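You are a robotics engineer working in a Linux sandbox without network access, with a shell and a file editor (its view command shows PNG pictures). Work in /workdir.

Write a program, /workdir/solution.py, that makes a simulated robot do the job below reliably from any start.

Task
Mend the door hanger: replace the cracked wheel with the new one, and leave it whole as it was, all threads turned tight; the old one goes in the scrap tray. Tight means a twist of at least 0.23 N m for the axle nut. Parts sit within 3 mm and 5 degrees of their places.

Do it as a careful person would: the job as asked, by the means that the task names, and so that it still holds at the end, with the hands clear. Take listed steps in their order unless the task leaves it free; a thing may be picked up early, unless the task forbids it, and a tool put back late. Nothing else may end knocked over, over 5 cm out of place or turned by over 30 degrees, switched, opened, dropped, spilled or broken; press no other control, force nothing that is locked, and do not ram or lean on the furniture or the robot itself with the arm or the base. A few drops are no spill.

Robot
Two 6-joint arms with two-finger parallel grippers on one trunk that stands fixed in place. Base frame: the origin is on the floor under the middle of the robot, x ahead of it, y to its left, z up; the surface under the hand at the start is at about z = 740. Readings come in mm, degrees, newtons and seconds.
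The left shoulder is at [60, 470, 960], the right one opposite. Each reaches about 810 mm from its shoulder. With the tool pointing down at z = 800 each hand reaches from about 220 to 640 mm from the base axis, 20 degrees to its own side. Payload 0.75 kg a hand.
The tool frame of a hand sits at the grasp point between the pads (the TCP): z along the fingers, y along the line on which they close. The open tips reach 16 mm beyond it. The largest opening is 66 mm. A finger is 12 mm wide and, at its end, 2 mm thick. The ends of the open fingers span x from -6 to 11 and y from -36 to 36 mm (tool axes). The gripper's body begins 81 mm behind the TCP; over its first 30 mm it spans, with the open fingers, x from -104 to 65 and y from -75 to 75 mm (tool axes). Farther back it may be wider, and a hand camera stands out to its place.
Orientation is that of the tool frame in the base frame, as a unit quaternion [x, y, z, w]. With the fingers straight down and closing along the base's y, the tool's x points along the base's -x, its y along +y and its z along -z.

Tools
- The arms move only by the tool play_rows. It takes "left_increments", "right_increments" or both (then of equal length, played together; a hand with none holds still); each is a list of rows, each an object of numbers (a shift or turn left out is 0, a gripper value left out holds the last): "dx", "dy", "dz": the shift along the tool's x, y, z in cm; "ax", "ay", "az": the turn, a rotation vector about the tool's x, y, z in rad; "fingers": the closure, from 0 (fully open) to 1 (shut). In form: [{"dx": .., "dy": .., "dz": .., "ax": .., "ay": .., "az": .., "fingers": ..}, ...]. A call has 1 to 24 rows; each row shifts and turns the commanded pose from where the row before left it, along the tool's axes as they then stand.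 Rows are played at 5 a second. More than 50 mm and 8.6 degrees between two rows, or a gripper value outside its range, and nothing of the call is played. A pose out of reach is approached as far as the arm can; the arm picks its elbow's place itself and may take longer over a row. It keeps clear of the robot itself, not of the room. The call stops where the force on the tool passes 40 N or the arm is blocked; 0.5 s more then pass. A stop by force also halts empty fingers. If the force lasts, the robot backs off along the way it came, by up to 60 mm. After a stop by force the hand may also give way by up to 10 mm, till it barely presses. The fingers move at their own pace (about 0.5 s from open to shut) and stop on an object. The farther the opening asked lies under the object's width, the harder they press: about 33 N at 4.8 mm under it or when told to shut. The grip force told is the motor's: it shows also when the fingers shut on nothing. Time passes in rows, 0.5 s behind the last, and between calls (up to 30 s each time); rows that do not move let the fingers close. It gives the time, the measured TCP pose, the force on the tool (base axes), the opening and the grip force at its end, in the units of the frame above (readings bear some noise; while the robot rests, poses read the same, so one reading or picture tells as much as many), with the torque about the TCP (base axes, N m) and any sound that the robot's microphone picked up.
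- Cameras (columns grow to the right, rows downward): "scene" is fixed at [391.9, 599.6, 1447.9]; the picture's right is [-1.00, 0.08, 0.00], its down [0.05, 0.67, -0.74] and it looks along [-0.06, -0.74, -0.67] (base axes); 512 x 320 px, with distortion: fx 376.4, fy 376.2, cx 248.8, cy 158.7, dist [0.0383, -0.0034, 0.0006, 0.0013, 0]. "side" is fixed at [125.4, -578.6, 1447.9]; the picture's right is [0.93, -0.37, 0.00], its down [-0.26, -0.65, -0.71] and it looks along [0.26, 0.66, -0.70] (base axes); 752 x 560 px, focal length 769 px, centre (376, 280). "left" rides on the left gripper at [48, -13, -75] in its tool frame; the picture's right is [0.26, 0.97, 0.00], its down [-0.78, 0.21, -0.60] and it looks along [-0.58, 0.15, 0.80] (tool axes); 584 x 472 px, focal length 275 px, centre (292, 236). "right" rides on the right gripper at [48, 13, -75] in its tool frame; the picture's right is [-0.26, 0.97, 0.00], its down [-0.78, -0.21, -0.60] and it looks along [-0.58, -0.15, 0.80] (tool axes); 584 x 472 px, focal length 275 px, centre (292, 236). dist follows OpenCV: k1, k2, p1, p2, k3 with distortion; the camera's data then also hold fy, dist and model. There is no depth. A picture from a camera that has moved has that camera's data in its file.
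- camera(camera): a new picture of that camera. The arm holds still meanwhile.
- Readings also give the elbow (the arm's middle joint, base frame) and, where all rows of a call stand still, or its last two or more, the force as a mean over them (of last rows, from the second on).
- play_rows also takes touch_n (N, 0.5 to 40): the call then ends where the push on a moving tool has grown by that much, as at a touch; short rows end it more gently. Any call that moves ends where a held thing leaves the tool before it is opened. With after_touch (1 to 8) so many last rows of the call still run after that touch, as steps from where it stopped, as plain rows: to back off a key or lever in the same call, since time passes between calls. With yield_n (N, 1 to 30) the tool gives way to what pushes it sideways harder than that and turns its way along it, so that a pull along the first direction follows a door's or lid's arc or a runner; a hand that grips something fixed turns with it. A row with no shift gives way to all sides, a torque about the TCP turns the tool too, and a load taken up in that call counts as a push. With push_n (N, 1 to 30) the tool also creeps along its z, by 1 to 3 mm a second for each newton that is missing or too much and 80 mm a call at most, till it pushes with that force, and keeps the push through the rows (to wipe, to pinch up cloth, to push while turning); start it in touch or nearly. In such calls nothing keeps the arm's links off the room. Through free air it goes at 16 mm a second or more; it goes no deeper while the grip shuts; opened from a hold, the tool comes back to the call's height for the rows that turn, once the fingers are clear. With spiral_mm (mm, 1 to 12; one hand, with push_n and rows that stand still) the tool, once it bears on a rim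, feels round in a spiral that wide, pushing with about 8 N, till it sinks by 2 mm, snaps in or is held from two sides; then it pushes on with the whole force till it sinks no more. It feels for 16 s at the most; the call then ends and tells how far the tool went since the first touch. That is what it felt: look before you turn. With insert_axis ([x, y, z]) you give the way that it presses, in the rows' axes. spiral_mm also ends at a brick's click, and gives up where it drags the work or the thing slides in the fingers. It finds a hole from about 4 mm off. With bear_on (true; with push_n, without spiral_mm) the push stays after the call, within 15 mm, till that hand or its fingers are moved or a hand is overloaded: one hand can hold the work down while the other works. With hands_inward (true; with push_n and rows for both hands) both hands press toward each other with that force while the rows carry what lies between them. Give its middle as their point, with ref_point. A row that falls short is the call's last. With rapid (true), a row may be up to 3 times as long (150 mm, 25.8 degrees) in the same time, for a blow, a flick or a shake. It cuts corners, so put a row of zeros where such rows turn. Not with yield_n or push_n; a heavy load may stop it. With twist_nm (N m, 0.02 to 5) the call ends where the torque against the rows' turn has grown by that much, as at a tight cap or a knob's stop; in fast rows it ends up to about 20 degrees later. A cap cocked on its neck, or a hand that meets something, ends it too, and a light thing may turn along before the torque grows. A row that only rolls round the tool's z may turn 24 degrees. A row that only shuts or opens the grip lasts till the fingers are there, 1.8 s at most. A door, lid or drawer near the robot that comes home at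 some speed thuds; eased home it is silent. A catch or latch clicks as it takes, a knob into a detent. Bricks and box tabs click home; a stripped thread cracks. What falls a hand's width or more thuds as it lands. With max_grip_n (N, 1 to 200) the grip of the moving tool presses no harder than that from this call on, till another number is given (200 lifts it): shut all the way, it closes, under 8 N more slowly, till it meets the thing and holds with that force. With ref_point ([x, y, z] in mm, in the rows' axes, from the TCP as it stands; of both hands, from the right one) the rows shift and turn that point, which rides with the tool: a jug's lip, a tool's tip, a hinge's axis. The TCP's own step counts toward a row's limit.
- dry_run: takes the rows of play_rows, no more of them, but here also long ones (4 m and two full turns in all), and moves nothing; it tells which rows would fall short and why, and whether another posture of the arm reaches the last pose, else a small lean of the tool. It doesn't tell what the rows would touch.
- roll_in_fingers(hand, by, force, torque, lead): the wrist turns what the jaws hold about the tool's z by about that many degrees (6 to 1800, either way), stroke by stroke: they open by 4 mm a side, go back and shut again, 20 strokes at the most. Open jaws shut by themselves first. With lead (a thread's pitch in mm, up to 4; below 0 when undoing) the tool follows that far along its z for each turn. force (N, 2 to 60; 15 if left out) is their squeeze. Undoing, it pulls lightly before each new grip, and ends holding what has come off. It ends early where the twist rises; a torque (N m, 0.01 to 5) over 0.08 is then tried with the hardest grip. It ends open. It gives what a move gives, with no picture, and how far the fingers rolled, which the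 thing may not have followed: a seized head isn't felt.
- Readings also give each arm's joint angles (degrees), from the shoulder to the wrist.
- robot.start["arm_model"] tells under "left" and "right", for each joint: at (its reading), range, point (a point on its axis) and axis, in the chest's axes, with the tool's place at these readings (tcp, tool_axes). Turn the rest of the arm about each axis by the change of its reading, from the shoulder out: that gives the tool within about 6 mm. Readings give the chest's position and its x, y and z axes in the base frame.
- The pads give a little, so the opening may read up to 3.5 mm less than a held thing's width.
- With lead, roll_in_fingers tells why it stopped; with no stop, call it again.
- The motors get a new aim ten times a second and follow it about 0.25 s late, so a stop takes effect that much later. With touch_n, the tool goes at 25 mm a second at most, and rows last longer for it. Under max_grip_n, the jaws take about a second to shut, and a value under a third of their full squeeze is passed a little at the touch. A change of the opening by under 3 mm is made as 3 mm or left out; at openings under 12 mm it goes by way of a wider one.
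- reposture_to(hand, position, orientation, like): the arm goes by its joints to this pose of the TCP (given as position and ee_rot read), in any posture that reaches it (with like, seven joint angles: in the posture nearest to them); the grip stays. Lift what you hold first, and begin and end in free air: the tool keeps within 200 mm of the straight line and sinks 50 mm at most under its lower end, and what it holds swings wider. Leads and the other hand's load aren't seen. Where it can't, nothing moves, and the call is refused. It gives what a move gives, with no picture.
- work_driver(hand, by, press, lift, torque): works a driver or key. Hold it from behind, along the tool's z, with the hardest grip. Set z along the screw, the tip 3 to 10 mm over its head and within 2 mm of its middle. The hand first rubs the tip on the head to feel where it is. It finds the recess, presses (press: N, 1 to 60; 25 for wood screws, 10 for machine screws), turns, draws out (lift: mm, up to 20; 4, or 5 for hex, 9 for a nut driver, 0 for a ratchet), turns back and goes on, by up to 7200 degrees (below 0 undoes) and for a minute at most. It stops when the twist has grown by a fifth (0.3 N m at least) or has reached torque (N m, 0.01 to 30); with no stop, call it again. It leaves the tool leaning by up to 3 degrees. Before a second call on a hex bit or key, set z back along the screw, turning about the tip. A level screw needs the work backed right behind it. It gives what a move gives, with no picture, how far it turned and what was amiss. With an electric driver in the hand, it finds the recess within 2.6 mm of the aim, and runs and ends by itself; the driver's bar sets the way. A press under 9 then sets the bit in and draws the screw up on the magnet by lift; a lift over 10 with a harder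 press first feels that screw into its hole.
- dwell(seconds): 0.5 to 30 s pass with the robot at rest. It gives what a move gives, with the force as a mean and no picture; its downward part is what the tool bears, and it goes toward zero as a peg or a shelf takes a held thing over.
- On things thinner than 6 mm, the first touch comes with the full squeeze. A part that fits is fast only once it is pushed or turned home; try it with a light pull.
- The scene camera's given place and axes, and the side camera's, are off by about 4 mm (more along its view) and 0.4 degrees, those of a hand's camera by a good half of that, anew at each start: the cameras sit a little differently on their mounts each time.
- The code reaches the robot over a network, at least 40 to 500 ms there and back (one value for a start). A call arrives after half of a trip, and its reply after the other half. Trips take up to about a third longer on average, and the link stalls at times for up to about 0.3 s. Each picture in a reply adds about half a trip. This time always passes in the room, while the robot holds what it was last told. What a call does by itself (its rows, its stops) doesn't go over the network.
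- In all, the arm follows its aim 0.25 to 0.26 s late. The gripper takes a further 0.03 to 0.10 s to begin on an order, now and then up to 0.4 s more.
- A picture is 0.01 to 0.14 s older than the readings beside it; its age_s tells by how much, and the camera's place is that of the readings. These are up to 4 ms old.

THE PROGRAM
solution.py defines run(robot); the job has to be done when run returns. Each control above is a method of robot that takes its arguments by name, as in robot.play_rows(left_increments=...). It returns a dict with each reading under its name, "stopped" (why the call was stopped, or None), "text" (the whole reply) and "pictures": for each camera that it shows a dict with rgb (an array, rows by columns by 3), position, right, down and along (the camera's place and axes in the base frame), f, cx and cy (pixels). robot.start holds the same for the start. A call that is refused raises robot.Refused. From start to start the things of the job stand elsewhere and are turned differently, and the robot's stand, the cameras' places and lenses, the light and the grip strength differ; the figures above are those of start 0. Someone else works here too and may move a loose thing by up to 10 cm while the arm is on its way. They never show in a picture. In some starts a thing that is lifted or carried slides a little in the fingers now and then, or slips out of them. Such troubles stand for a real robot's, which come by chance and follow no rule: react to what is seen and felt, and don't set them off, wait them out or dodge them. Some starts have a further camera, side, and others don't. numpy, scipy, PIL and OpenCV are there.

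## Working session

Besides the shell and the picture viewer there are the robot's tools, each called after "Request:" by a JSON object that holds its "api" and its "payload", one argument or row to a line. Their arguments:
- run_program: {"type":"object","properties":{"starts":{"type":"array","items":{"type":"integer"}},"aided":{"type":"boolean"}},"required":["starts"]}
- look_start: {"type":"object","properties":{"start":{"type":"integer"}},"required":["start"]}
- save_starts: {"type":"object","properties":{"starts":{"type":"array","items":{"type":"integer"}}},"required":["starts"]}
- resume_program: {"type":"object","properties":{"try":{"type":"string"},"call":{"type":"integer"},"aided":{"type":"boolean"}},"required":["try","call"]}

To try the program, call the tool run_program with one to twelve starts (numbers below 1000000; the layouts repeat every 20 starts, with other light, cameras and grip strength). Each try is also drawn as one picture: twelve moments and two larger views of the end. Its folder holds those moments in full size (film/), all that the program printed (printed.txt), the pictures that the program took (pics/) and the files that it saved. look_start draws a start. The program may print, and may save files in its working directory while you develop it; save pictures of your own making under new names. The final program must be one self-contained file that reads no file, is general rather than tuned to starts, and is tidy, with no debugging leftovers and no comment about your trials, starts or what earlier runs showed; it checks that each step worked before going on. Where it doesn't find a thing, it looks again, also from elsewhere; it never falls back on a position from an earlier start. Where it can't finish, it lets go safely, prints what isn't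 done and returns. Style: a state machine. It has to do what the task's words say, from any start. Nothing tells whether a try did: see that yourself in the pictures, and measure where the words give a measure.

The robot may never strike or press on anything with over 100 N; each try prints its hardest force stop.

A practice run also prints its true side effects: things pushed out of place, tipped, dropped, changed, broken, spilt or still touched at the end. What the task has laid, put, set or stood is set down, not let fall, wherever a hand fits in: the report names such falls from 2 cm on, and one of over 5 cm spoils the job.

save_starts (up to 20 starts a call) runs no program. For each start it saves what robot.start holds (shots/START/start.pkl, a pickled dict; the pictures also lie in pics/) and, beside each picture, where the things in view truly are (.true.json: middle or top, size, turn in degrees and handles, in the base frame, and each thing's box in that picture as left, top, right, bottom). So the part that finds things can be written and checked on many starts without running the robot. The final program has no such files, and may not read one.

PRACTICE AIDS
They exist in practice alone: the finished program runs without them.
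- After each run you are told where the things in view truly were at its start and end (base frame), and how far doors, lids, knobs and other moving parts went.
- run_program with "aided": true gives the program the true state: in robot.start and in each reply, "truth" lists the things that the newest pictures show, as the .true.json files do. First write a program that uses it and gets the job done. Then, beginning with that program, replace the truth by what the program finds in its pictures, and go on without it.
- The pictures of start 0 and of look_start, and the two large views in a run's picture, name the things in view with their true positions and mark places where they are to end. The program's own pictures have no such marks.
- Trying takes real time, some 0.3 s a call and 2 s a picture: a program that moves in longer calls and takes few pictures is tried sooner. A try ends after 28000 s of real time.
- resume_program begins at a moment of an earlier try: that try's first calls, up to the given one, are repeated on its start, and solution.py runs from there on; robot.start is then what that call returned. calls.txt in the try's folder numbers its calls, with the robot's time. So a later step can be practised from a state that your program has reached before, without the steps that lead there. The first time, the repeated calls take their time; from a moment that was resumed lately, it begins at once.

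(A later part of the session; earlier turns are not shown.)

```bash
cd /workdir && ls && wc -l src/*.py && cat src/a_geo.py src/b_shapes.py
```

```text
a1.py
a2.py
dat.py
dev.py
e1.py
e10.py
e11.py
e12.py
e13.py
e14.py
e2.py
e3.py
e4.py
e5.py
e6.py
e7.py
e8.py
e9.py
ecom.py
errs.pkl
exp_base.py
fing.py
fing2.py
fing3.py
fits.pkl
kin.py
lib.py
mont.py
old
pics
reach.py
runs
shots
solution.py
src
start0
summ.py
t1.py
t10.py
t11.py
t2.py
t3.py
t4.py
t5.py
t6.py
t7.py
t8.py
t9.py
v
   87 src/a_geo.py
  218 src/b_shapes.py
  279 src/c_vis.py
  234 src/d_arm.py
  818 total
import cv2
import numpy as np
from scipy.spatial.transform import Rotation

# ---------------------------------------------------------------- geometry

UP = np.array([0.0, 0.0, 1.0])


def rot(v):
    return Rotation.from_rotvec(v).as_matrix()


def rotvec(R):
    return Rotation.from_matrix(R).as_rotvec()


def rz(deg):
    return rot([0, 0, np.radians(deg)])


def pose(R=None, p=(0, 0, 0)):
    T = np.eye(4)
    if R is not None:
        T[:3, :3] = R
    T[:3, 3] = p
    return T


def shift(x=0.0, y=0.0, z=0.0):
    return pose(None, (x, y, z))


def inv(T):
    return pose(T[:3, :3].T, -T[:3, :3].T @ T[:3, 3])


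def apply(T, P):
    return np.asarray(P, float) @ T[:3, :3].T + T[:3, 3]


def nudge(d):
    """The pose of a small motion: a shift in mm and a rotation vector."""
    return pose(rot(d[3:]), d[:3])


def motion(T):
    return np.r_[T[:3, 3], rotvec(T[:3, :3])]


def adjoint(T):
    """Carries a small motion from the frame T into the frame that T is given in."""
    R = T[:3, :3]
    return np.block([[R, np.cross(T[:3, 3], R.T).T], [np.zeros((3, 3)), R]])


def spread(mm, deg):
    """Covariance of a pose from its standard deviations."""
    return np.diag(np.r_[np.broadcast_to(mm, 3), np.radians(np.broadcast_to(deg, 3))] ** 2)


def unit(v):
    return v / (np.linalg.norm(v, axis=-1, keepdims=True) + 1e-12)


def turn_onto(a, b):
    """The rotation vector that takes one direction onto another."""
    axis = np.cross(a, b)
    return unit(axis) * np.arctan2(np.linalg.norm(axis), np.dot(a, b))


def turned(T, R, about=None):
    """A pose turned about a point, by default about its own origin."""
    about = T[:3, 3] if about is None else np.asarray(about, float)
    return pose(R, about - R @ about) @ T


def tilt_of(T):
    return np.degrees(np.arccos(min(1.0, abs(T[2, 2]))))


def yaw_of(T):
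    return np.degrees(np.arctan2(-T[0, 1], T[1, 1]))


def wrap(deg, period=360.0):
    return (deg + period / 2) % period - period / 2


# ---------------------------------------------------------------- shapes

# Each material's rough colour in the light and in the shade, and how far its brightness and hue may stray.
PAINTS = {
    'table': ((130, 142, 122), (95, 104, 89), 0.15, 0.08),
    'wood': ((175, 125, 72), (110, 76, 42), 0.2, 0.13),
    'dark': ((58, 56, 58), (30, 29, 30), 0.15, 0.12),
    'steel': ((165, 165, 165), (70, 68, 66), 0.3, 0.13),
    'brass': ((165, 130, 55), (90, 68, 28), 0.25, 0.17),
    'yellow': ((150, 125, 48), (92, 75, 28), 0.25, 0.15),
    'white': ((215, 212, 205), (135, 135, 130), 0.1, 0.08),
    'red': ((155, 50, 45), (95, 30, 26), 0.25, 0.45),
}
PAINT_INDEX = {name: 2 * i for i, name in enumerate(PAINTS)}
TONE_AXES = np.array([[0.25, 2.0, 0.0], [0.3, -2.0, 1.2], [0.1, 0.0, -1.2]], np.float32)


def tone(rgb):
    """Log brightness and two log colour ratios."""
    return np.log(np.asarray(rgb, np.float32) + 14) @ TONE_AXES


TONES = tone([colour for paint in PAINTS.values() for colour in paint[:2]])


def likeness(tones, paint):
    """From 0 to 1, how much each tone looks like a paint."""
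    leeway, stray = list(PAINTS.values())[paint // 2][2:]
    light, shade = TONES[paint], TONES[paint + 1]
    miss = tones - shade - np.clip((tones[..., :1] - shade[0]) / (light[0] - shade[0]), 0, 1) * (light - shade)
    return np.exp(-0.5 * ((np.maximum(np.abs(miss[..., 0]) - leeway, 0) / 0.1) ** 2
                          + (miss[..., 1] ** 2 + miss[..., 2] ** 2) / stray ** 2))


def circle(at, radius, step):
    """Points round a circle and the directions along it."""
    a = np.linspace(0, 2 * np.pi, max(10, int(2 * np.pi * radius / step)), endpoint=False)
    return at + radius * np.c_[np.cos(a), np.sin(a)], np.c_[-np.sin(a), np.cos(a)]


def chord(origin, flat, radius):
    """Where level rays enter and leave a circle about zero."""
    a, b = (flat ** 2).sum(1) + 1e-12, flat @ origin
    disc = b * b - a * (origin @ origin - radius ** 2)
    root = np.sqrt(np.maximum(disc, 0))
    return np.where(disc > 0, (-b - root) / a, np.inf), (-b + root) / a


def raised(flat, z):
    return np.c_[flat, np.full(len(flat), z)]


def box(x0, x1, y0, y1):
    return [(x0, y0), (x1, y0), (x1, y1), (x0, y1)]


class Solid:
    """An upright cylinder (radius) or convex prism (corners, anticlockwise), with bores and painted rings."""

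    def __init__(self, paint, z0, z1, radius=None, corners=None, at=(0, 0), rims='tbs', bores=(), rings=()):
        self.paint, self.z0, self.z1, self.radius, self.rims = PAINT_INDEX[paint], z0, z1, radius, rims
        self.at, self.bores, self.rings = np.array(at, float), np.reshape(bores, (-1, 3)), rings
        if radius is None:
            self.corners = np.array(corners, float) + self.at
            along = unit(np.roll(self.corners, -1, 0) - self.corners)
            self.normals = np.c_[along[:, 1], -along[:, 0]]
            self.offsets = (self.normals * self.corners).sum(1)

    def hit(self, eye, rays):
        """Distance along each ray (inf for a miss) and the paint that it meets."""
        dz = np.where(np.abs(rays[:, 2]) < 1e-9, 1e-9, rays[:, 2])
        za, zb = (self.z0 - eye[2]) / dz, (self.z1 - eye[2]) / dz
        near, far, flat = np.minimum(za, zb), np.maximum(za, zb), rays[:, :2]
        if self.radius is None:
            rate = flat @ self.normals.T
            rate = np.where(np.abs(rate) < 1e-9, 1e-9, rate)
            t = (self.offsets - self.normals @ eye[:2]) / rate
            enter, leave = np.where(rate < 0, t, -np.inf).max(1), np.where(rate > 0, t, np.inf).min(1)
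        else:
            enter, leave = chord(eye[:2] - self.at, flat, self.radius)
        t, on_face = np.maximum(enter, near), enter <= near
        paint, spot = np.full(len(rays), self.paint), eye[:2] + near[:, None] * flat
        for radius, name in self.rings:
            paint[on_face & (np.hypot(*(spot - self.at).T) < radius)] = PAINT_INDEX[name]
        for bore in self.bores:
            inside = on_face & (np.hypot(*(spot - bore[:2]).T) < bore[2])
            t, on_face = np.where(inside, chord(eye[:2] - bore[:2], flat, bore[2])[1], t), on_face & ~inside
        return np.where((t <= np.minimum(leave, far)) & (t > 0), t, np.inf), paint + ~on_face

    def rim(self, step):
        if self.radius is not None:
            return circle(self.at, self.radius, step)
        ends = np.roll(self.corners, -1, 0)
        counts = np.maximum(2, np.linalg.norm(ends - self.corners, axis=1) // step).astype(int)
        points = [a + np.outer((np.arange(n) + 0.8) / (n + 0.6), b - a) for a, b, n in zip(self.corners, ends, counts)]
        return np.vstack(points), np.repeat(unit(ends - self.corners), counts, 0)

    def creases(self, step):
        """Points of the level edges, the directions along them, and the normals of the faces that meet there."""
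        lines = ([self.rim(step)] + [circle(bore[:2], bore[2], step) for bore in self.bores]
                 + [circle(self.at, radius, step) for radius, _ in self.rings])
        found = [np.zeros((0, 4, 3))]
        for mark, z, sense in (('t', self.z1, 1), ('b', self.z0, -1)):
            for index, (points, ways) in enumerate(lines if mark in self.rims else []):
                face = raised(0 * points, sense)
                side = face if index else raised(ways[:, ::-1] * [1, -1], 0)
                found.append(np.stack([raised(points, z), raised(ways, 0), face, side], 1))
        return np.vstack(found)

    def edges(self, eye, step):
        """Points and directions along all edges, with the upright ones as the eye sees them."""
        found = [self.creases(step)[:, :2]]
        if 's' in self.rims:
            if self.radius is None:
                posts = self.corners
            else:
                o = eye[:2] - self.at
                a = np.arctan2(o[1], o[0]) + np.arccos(min(1.0, self.radius / (np.hypot(*o) + 1e-9))) * np.r_[1, -1]
                posts = self.at + self.radius * np.c_[np.cos(a), np.sin(a)]
            for z in np.arange(self.z0 + step, self.z1 - step / 2, 1.5 * step):
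                found.append(np.stack([raised(posts, z), raised(0 * posts, 1)], 1))
        return np.vstack(found)


class Shape:
    """Solids that belong together, with a thin sample of their faces and edges."""

    def __init__(self, solids, step):
        self.solids, self.step = solids, step
        self.creases = np.vstack([s.creases(step) for s in solids])
        self.hull = np.vstack([raised(s.rim(min(step, 4))[0], z) for s in solids for z in (s.z0, s.z1)])
        self.low, self.high = self.hull.min(0), self.hull.max(0)
        self.middle = (self.low + self.high) / 2
        self.radius = np.linalg.norm(self.hull - self.middle, axis=1).max() + 1
        half = (self.high - self.middle)[:2] // step + 0.5
        grid = np.stack(np.meshgrid(*[np.arange(-n, n + 1) * step for n in half]), -1).reshape(-1, 2) + self.middle[:2]
        patches = []
        for sense in (1, -1):
            eye = sense * 1e5 * UP
            rays = unit(raised(grid, 0) - eye)
            t, paint = self.hit(eye, rays)
            met = np.isfinite(t)
            patches.append(np.c_[eye + t[met, None] * rays[met], raised(0 * grid[met], sense),
                                 np.ones(met.sum()), paint[met]])
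        for s in solids:
            if 's' in s.rims:
                points, ways = s.rim(step)
                area = np.linalg.norm(points - np.roll(points, 1, 0), axis=1).mean() * (s.z1 - s.z0) / step ** 2
                patches.append(np.c_[raised(points, (s.z0 + s.z1) / 2), raised(ways[:, ::-1] * [1, -1], 0),
                                     np.tile([area, s.paint], (len(points), 1))])
        skin = np.vstack(patches)
        self.skin, self.normals, self.areas = skin[:, :3], skin[:, 3:6], skin[:, 6] / len(patches[0])
        self.paints = skin[:, 7].astype(int) // 2 * 2

    def hit(self, eye, rays):
        depth, paint = np.full(len(rays), np.inf), np.zeros(len(rays), int)
        near = np.flatnonzero(np.linalg.norm(np.cross(unit(rays), self.middle - eye), axis=1) < self.radius)
        for solid in self.solids if len(near) else []:
            t, p = solid.hit(eye, rays[near])
            paint[near], depth[near] = np.where(t < depth[near], p, paint[near]), np.minimum(t, depth[near])
        return depth, paint


# The world's frame lies on the bench under the axle, with y along the strap. A loose part's frame lies in its middle.
AXLE, POST = (0.0, 0.0), (0.0, -64.0)
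SHOULDER, STUD_TOP, PITCH = 74.0, 91.0, 1.5


def block_solids():
    return ([Solid('wood', 0, 29.0, corners=box(-39.65, 39.65, -94.7, 199.6))]
            + [Solid('steel', 29, 46, 3.9, at=(0, y), rims='t') for y in (75, 165)]
            + [Solid('steel', 29, 30.1, 3.95, at=(x, y), rims='t') for x in (-30, 30) for y in (-80, 185)])


def strap_solids():
    """The strap with its two studs and the collar under the wheel."""
    return ([Solid('dark', 29.0, 34.4, corners=box(-19.9, 19.9, -85, 190)),
             Solid('brass', 35, 42.8, 12.9, rims='t'),
             Solid('steel', 35, SHOULDER - 0.5, 7.45, at=AXLE, rims='ts'),
             Solid('steel', 35, SHOULDER - 0.5, 8.45, at=POST, rims='ts')]
            + [Solid('steel', 73, STUD_TOP - 1.2, 4.6, at=at, rims='ts') for at in (AXLE, POST)])


def wheel_solids(paint, z=0.0):
    hub = dict(bores=[(0, 0, 7.9)], rings=((17.4, 'steel'), (15.2, 'dark'), (11.2, 'steel')))
    return [Solid(paint, z + 6, z + 10.2, 27.9, rims='ts', bores=hub['bores']),
            Solid(paint, z - 10.2, z - 6, 27.9, rims='bs', bores=hub['bores']),
            Solid(paint, z - 11, z + 11, 22.5, **hub)]


def collar_solids(z=0.0):
    return [Solid('brass', z - 3.8, z + 3.8, 12.9, bores=[(0, 0, 8.0)])]


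def plate_solids(y=0.0, z=0.0):
    return [Solid('dark', z - 3.6, z + 3.8, corners=box(-17.7, 17.7, -49.7, 49.7), at=(0, y),
                  bores=[(0, y - 32, 5.9), (0, y + 32, 5.9)])]


def nut_solids(y=0.0, z=0.0):
    corners = [9.85 * np.array([np.cos(a), np.sin(a)]) for a in np.radians(np.arange(0, 360, 60))]
    return [Solid('steel', z - 4, z + 4, corners=corners, at=(0, y), bores=[(0, y, 5.3)])]


def tray_solids():
    outer = np.array([(55, -43), (55, 43), (48, 50), (-48, 50), (-55, 43), (-55, -43), (-48, -50), (48, -50)])
    walls = [Solid('red', 0, 28, corners=[a, b, 0.94 * b, 0.94 * a], rims='tb')
             for a, b in zip(outer, np.roll(outer, -1, 0))]
    return [Solid('red', 0, 4, corners=0.95 * outer, rims='')] + walls


BLOCK, STRAP, TRAY = Shape(block_solids(), 14), Shape(strap_solids(), 12), Shape(tray_solids(), 14)
OLD_WHEEL, NEW_WHEEL = Shape(wheel_solids('yellow'), 7), Shape(wheel_solids('white'), 7)
COLLAR, PLATE, NUT = Shape(collar_solids(), 4), Shape(plate_solids(), 8.5), Shape(nut_solids(), 3)
HANGER = Shape(block_solids() + strap_solids() + wheel_solids('yellow', 54) + collar_solids(69)
               + plate_solids(-32, 78) + nut_solids(0, 86) + nut_solids(-64, 86), 12)
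```

```bash
cd /workdir && cat src/c_vis.py
```

```text
# ---------------------------------------------------------------- seeing


def sample(image, px):
    """Bilinear lookup at pixel positions of any shape (..., 2)."""
    flat = px.reshape(-1, 2)
    rows = np.zeros((len(flat) // 1024 * 1024 + 1024, 2), np.float32)
    rows[:len(flat)] = flat
    out = cv2.remap(image, rows.reshape(-1, 1024, 2), None, cv2.INTER_LINEAR, borderMode=cv2.BORDER_REPLICATE)
    return out.reshape((-1,) + image.shape[2:])[:len(flat)].reshape(px.shape[:-1] + image.shape[2:])


def blur(image, sigma):
    return cv2.GaussianBlur(image.astype(np.float32), (0, 0), sigma)


def grow(image, radius):
    return cv2.dilate(image.astype(np.float32), cv2.getStructuringElement(cv2.MORPH_ELLIPSE, (2 * radius + 1,) * 2))


class Shot:
    """One picture of a hand camera at a known pose. A scene is a list of (shape, its pose in the world)."""

    def __init__(self, picture, camera, gains=1.0):
        self.camera, self.f = camera, picture['f']
        self.centre = np.float32([picture['cx'], picture['cy']]) - 0.5
        self.smooth = blur(np.asarray(picture['rgb']) * gains, 0.7)
        self.tones = tone(self.smooth)
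        self.clear = np.zeros(self.smooth.shape[:2], np.float32)
        self.clear[3:-3, 3:-3] = 1

    @property
    def view(self):
        return inv(self.camera)

    def project(self, P):
        return self.centre + self.f * P[..., :2] / np.maximum(P[..., 2:], 1.0)

    def rays(self, px):
        """The rays through pixels, in the world's axes, as long as one step of depth."""
        return raised((px - self.centre) / self.f, 1) @ self.camera[:3, :3].T

    def hide(self, P, margin):
        """Leaves the convex hull of these camera points out of all matching."""
        hull = cv2.convexHull(np.clip(self.project(P), -4000, 4000).round().astype(np.int32))
        cv2.fillConvexPoly(self.clear, hull, 0)
        cv2.polylines(self.clear, [hull], True, 0, 2 * margin)

    def cast(self, scene, px):
        """The depth and paint that the scene has at these pixels; the bare bench is endlessly deep."""
        rays = self.rays(px)
        depth, paint = np.full(len(px), np.inf), np.zeros(len(px), int)
        for shape, T in scene:
            t, p = shape.hit(apply(inv(T), self.camera[:3, 3]), rays @ T[:3, :3])
            paint, depth = np.where(t < depth, p, paint), np.minimum(t, depth)
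        return depth, paint

    def render(self, scene):
        rows, columns = self.clear.shape
        px = np.stack(np.meshgrid(np.arange(0.5, columns, 2), np.arange(0.5, rows, 2)), -1)
        return [cv2.resize(np.minimum(x, 1e4).astype(np.float32).reshape(px.shape[:2]), (columns, rows),
                           interpolation=cv2.INTER_NEAREST) for x in self.cast(scene, px.reshape(-1, 2))]

    def outline(self, shape, T, scene):
        """The edges that should show: points, their normals in the picture, the change of tone across them."""
        eye, T_seen = apply(inv(T), self.camera[:3, 3]), self.view @ T
        step = np.clip(shape.step / 3, 2, 4) * max(np.linalg.norm(eye - shape.high * UP), 60) / self.f
        points, ways = np.vstack([s.edges(eye, step) for s in shape.solids]).transpose(1, 0, 2)
        seen = apply(T_seen, points)
        keep = (seen[:, 2] > 20) & (sample(self.clear, self.project(seen)) > 0.99)
        points, ways, seen = points[keep], ways[keep], seen[keep]
        px = self.project(seen)
        normal = unit(self.project(apply(T_seen, points + 0.05 * ways)) - px)[:, ::-1] * [1, -1]
        probes = px + np.array([-2.0, -0.1, 0.1, 2.0])[:, None, None] * normal
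        depth, paint = (x.reshape(4, -1) for x in self.cast([(shape, T)] + scene, probes.reshape(-1, 2)))
        change, wide = TONES[paint[2]] - TONES[paint[1]], TONES[paint[3]] - TONES[paint[0]]
        size = np.linalg.norm(change, axis=1)
        keep = ((depth[1:3].min(0) > seen[:, 2] - 1.5) & (size > 0.2)
                & (np.linalg.norm(wide - change, axis=1) < 0.6 * size))
        # Steel may look lighter or darker than anything, and so may one face of a part beside another.
        kinds = paint[1:3] // 2 * 2
        change[(kinds == PAINT_INDEX['steel']).any(0) | (kinds[0] == kinds[1])] = 0
        return points[keep], normal[keep], change[keep]

    def edge_offsets(self, px, normal, change, reach):
        """How far along its normal each edge really lies, and whether it was found. No change stands for any."""
        steps = np.arange(-reach - 1.5, reach + 1.6, 0.5)
        tones = sample(self.tones, px[:, None] + steps[None, :, None] * normal[:, None])
        rise, size = tones[:, 6:] - tones[:, :-6], (change ** 2).sum(1, keepdims=True)
        rise = np.where(size > 0, np.einsum('nsc,nc->ns', rise, change / (size + 1e-9)),
                        np.linalg.norm(rise * [1, 0.6, 0.6], axis=2) / 0.4)
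        peak = np.ones_like(rise, bool)
        peak[:, 1:] &= rise[:, 1:] >= rise[:, :-1]
        peak[:, :-1] &= rise[:, :-1] >= rise[:, 1:]
        merit = np.where(peak, np.minimum(rise, 0.8) * np.exp(-0.7 * (steps[3:-3] / reach) ** 2), -1)
        best = merit.argmax(1)
        rough, found = steps[3:-3][best], rise[np.arange(len(px)), best] > 0.18
        steps = np.arange(-2.5, 2.6, 0.25)
        colours = sample(self.smooth, px[:, None] + (rough[:, None] + steps)[..., None] * normal[:, None])
        level = np.einsum('nsc,nc->ns', colours, unit(colours[:, -3] - colours[:, 2]))
        rise = level[:, 6:] - level[:, :-6]
        weight = np.maximum(rise - 0.75 * rise.max(1, keepdims=True), 0) + 1e-9
        return rough + weight @ steps[3:-3] / weight.sum(1), found

    def jacobian(self, T, points, normal):
        """Movement of edge points along their normals for a small motion of the shape at T in the camera."""
        seen = apply(T, points)
        pull = np.c_[normal, -(normal * seen[:, :2]).sum(1) / seen[:, 2]] * (self.f / seen[:, 2:]) @ T[:3, :3]
        return np.c_[pull, np.cross(points, pull)]


class Fit:
    """A shape's pose, the information that the pictures gave on it, and the share of its edges that matched."""

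    def __init__(self, T, info, share):
        self.T, self.info, self.share = T, info, share


def align(edges_at, guess, cov, reaches, begin=None):
    """Draws edges onto the pictures. The guess and its covariance (in its own frame) weigh in."""
    T, prior = guess if begin is None else begin, np.linalg.inv(cov)
    for reach in reaches:
        matches = []
        for shot, points, normal, change in edges_at(T):
            if len(points) >= 8:
                px = shot.project(apply(shot.view @ T, points))
                offset, found = shot.edge_offsets(px, normal, change, reach)
                matches.append((shot, points, normal, px + offset[:, None] * normal, found))
        if not matches:
            return Fit(guess, np.zeros((6, 6)), 0.0)
        for scale in np.geomspace(0.8 * reach, max(0.5, 0.18 * reach), 5):
            info, pull, good = np.zeros((6, 6)), -prior @ motion(inv(guess) @ T), []
            for shot, points, normal, goal, found in matches:
                seen = shot.view @ T
                miss = ((goal - shot.project(apply(seen, points))) * normal).sum(1)
                weight = found / (1 + (miss / scale) ** 2) ** 2 / (0.25 + 0.01 * len(points))
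                J = shot.jacobian(seen, points, normal)
                info, pull = info + J.T @ (J * weight[:, None]), pull + J.T @ (weight * miss)
                good.append(found & (np.abs(miss) < 1.1))
            T = T @ nudge(np.linalg.solve(info + prior, pull))
    return Fit(T, info, np.concatenate(good).mean())


def fit(shots, shape, guess, cov, scene, reaches=(6, 3, 2), begin=None):
    return align(lambda T: [(shot, *shot.outline(shape, T, scene)) for shot in shots], guess, cov, reaches, begin)


def poses_of(R, p):
    T = np.tile(np.eye(4), (len(p), 1, 1))
    T[:, :3, :3], T[:, :3, 3] = R, p
    return T


def turn_all(poses, P):
    """Directions turned by each of many poses."""
    return P.astype(np.float32) @ poses[:, :3, :3].astype(np.float32).transpose(0, 2, 1)


def apply_all(poses, P):
    return turn_all(poses, P) + poses[:, None, :3, 3].astype(np.float32)


class Clues:
    """What a picture shows of a shape's colours and of edges, beyond what the known scene explains."""

    def __init__(self, shot, shape, scene):
        self.shot, self.shape = shot, shape
        self.depth, paint = shot.render(scene)
        known = np.max([grow(paint // 2 * 2 == p, 2) * likeness(shot.tones, p)
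                        for p in np.unique(paint.astype(int) // 2 * 2)], 0)
        paints, self.layers = np.unique(shape.paints, return_inverse=True)
        likes = [likeness(shot.tones, p) for p in paints]
        gains = [(like * (1 - known) - (1 - 0.7 * like) * (0.3 + 0.5 * known)) * shot.clear for like in likes]
        across, down = (cv2.Sobel(shot.tones * np.float32([1, 0.6, 0.6]), -1, *way) / 8 for way in ((1, 0), (0, 1)))
        grain = np.stack([(across ** 2 - down ** 2).sum(2), 2 * (across * down).sum(2)], -1)
        grain /= np.linalg.norm(grain, axis=2, keepdims=True) + 0.035 ** 2
        expected = grow(paint, 2) != -grow(-paint, 2)
        grain = np.dstack([grain * (1 - 0.6 * expected)[..., None], np.ones_like(paint)]) * shot.clear[..., None]
        self.maps = {sharp: (np.vstack([blur(gain, sigma) for gain in gains]), blur(grain, sigma))
                     for sharp, sigma in ((False, 2.5), (True, 0.8))}

    def merits(self, poses, sharp):
        """How well each pose of the shape explains the picture."""
        shot, shape, (gains, grain) = self.shot, self.shape, self.maps[sharp]
        seen, (rows, columns) = shot.view @ poses, shot.clear.shape
        eyes = -np.einsum('kij,ki->kj', seen[:, :3, :3], seen[:, :3, 3])

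        def facing(points, normals):
            return (eyes @ normals.T - (points * normals).sum(1)) / np.linalg.norm(eyes, axis=1, keepdims=True)

        def pixels(P):
            px = np.clip(shot.project(P), 0, np.float32([columns - 1, rows - 1]))
            return px, P[..., 2] < sample(self.depth, px) + 4

        px, shows = pixels(apply_all(seen, shape.skin))
        px[..., 1] += rows * self.layers
        faces = (sample(gains, px) * shows * np.maximum(facing(shape.skin, shape.normals), 0)) @ shape.areas
        points, ways, first, second = shape.creases[::1 + len(shape.creases) // 150].transpose(1, 0, 2)
        P, W = apply_all(seen, points), turn_all(seen, ways)
        px, shows = pixels(P)
        u, v = (W[..., i] * P[..., 2] - P[..., i] * W[..., 2] for i in (0, 1))
        met = sample(grain, px)
        along = (met[..., 0] * (v * v - u * u) - met[..., 1] * 2 * u * v) / (u * u + v * v + 1e-6) - 0.15 * met[..., 2]
        shows &= np.maximum(facing(points, first), facing(points, second)) > 0
        return 0.5 * faces + 2 * (along * shows).mean(1)


def climb(merits, poses, steps, keep=10, rounds=14, brood=50):
    """From the best of many poses, random steps that grow finer. The steps are a covariance in a pose's frame."""
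    random = np.random.default_rng(0)
    scores = np.concatenate([merits(poses[i:i + 2000], False) for i in range(0, len(poses), 2000)])
    best = []
    for _ in range(keep):
        best.append(poses[scores.argmax()])
        alike = np.abs(poses[:, :3, 2] @ best[-1][:3, 2]) > 0.9
        near = np.linalg.norm(poses[:, :3, 3] - best[-1][:3, 3], axis=1) < 2.5 * np.sqrt(steps[0, 0])
        scores[near] -= np.where(alike[near], 0.15, 0.04)
        scores[(poses == best[-1]).all((1, 2))] = -np.inf
    best = np.array(best)
    for width in np.geomspace(1, 0.07, rounds):
        draws = width * random.standard_normal((keep * brood, 6)) @ np.linalg.cholesky(steps).T
        draws *= random.random(draws.shape) < 0.6
        draws[::brood] = 0
        poses = np.repeat(best, brood, 0) @ poses_of(rot(draws[:, 3:]), draws[:, :3])
        scores = merits(poses, width < 0.4).reshape(keep, brood)
        best = poses[np.arange(keep) * brood + scores.argmax(1)]
    order = np.argsort(-scores.max(1))
    return best[order], scores.max(1)[order]


def track(shots, shape, guess, cov, scene):
    """A fit from a guess that may be as poor as its covariance tells."""
    clues = [Clues(shot, shape, scene) for shot in shots]
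    draws = np.random.default_rng(0).standard_normal((1500, 6)) @ np.linalg.cholesky(cov).T
    back, prior = inv(guess), np.linalg.inv(cov)

    def merits(poses, sharp):
        off = back @ poses
        off = np.c_[off[:, :3, 3], rotvec(off[:, :3, :3])]
        return np.mean([c.merits(poses, sharp) for c in clues], 0) - 0.008 * ((off @ prior) * off).sum(1)

    best = climb(merits, guess @ poses_of(rot(draws[:, 3:]), draws[:, :3]), cov / 4, keep=4, rounds=10)[0][0]
    return max(fit(shots, shape, guess, cov, scene, (5, 3, 2), best), fit(shots, shape, guess, cov, scene),
               key=lambda found: found.share)


# One finger in the tool's frame, y counted from half the opening: three edges that its camera sees, and two hulls.
FINGER_EDGES = (((8.4, 0.0, 16.0), (-1.26, 0.0, 15.9), 6, -1),
                ((-1.26, 0.0, 15.9), (-21.58, 5.65, -40.0), 24, -1),
                ((8.4, 2.13, 16.1), (16.19, 18.46, -22.0), 20, 1))
FINGER_HULLS = (np.array([(8.4, 0, 16), (-1.3, 0, 16), (8.4, 2.1, 16), (16.2, 18.5, -22), (16.2, 3.8, -22),
                          (-33, 8.5, -70), (-33, 40, -70), (10, 40, -70), (10, 8.5, -70)]),
                np.array([(x, y, z) for x, z in ((12, -16), (21, -29), (22, -45), (18, -65), (0, -65))
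                          for y in (4, 36)]))


def hide_fingers(shot, mount, width):
    for side in (1, -1):
        for hull in FINGER_HULLS:
            shot.hide(apply(inv(mount), (hull + [0, width / 2, 0]) * [1, side, 1]), 3)


def fit_mount(picture, width, nominal):
    """The camera's true place on the hand, from how it sees the open fingers."""
    shot, edges = Shot(picture, nominal), []
    change = TONES[PAINT_INDEX['table']] - TONES[PAINT_INDEX['dark'] + 1]
    for side in (1, -1):
        for a, b, count, sense in FINGER_EDGES:
            a, b = ((np.array(end) + [0, width / 2, 0]) * [1, side, 1] for end in (a, b))
            points = a + np.outer(np.linspace(0.6 / count + 0.04, 0.8, count), b - a)
            px = shot.project(apply(shot.view, points))
            normal = unit(px[-1] - px[0])[::-1] * [1, -1] * sense * side
            edges.append((points, np.tile(normal, (count, 1)), np.tile(change, (count, 1))))
    edges = [(shot, *(np.vstack(x) for x in zip(*edges)))]
    cov = adjoint(nominal) @ spread((3.5, 3.5, 6.5), 0.5) @ adjoint(nominal).T
    found = align(lambda T: edges, np.eye(4), cov, (26, 16, 8, 4, 2))
    return inv(found.T) @ nominal, found.share
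```

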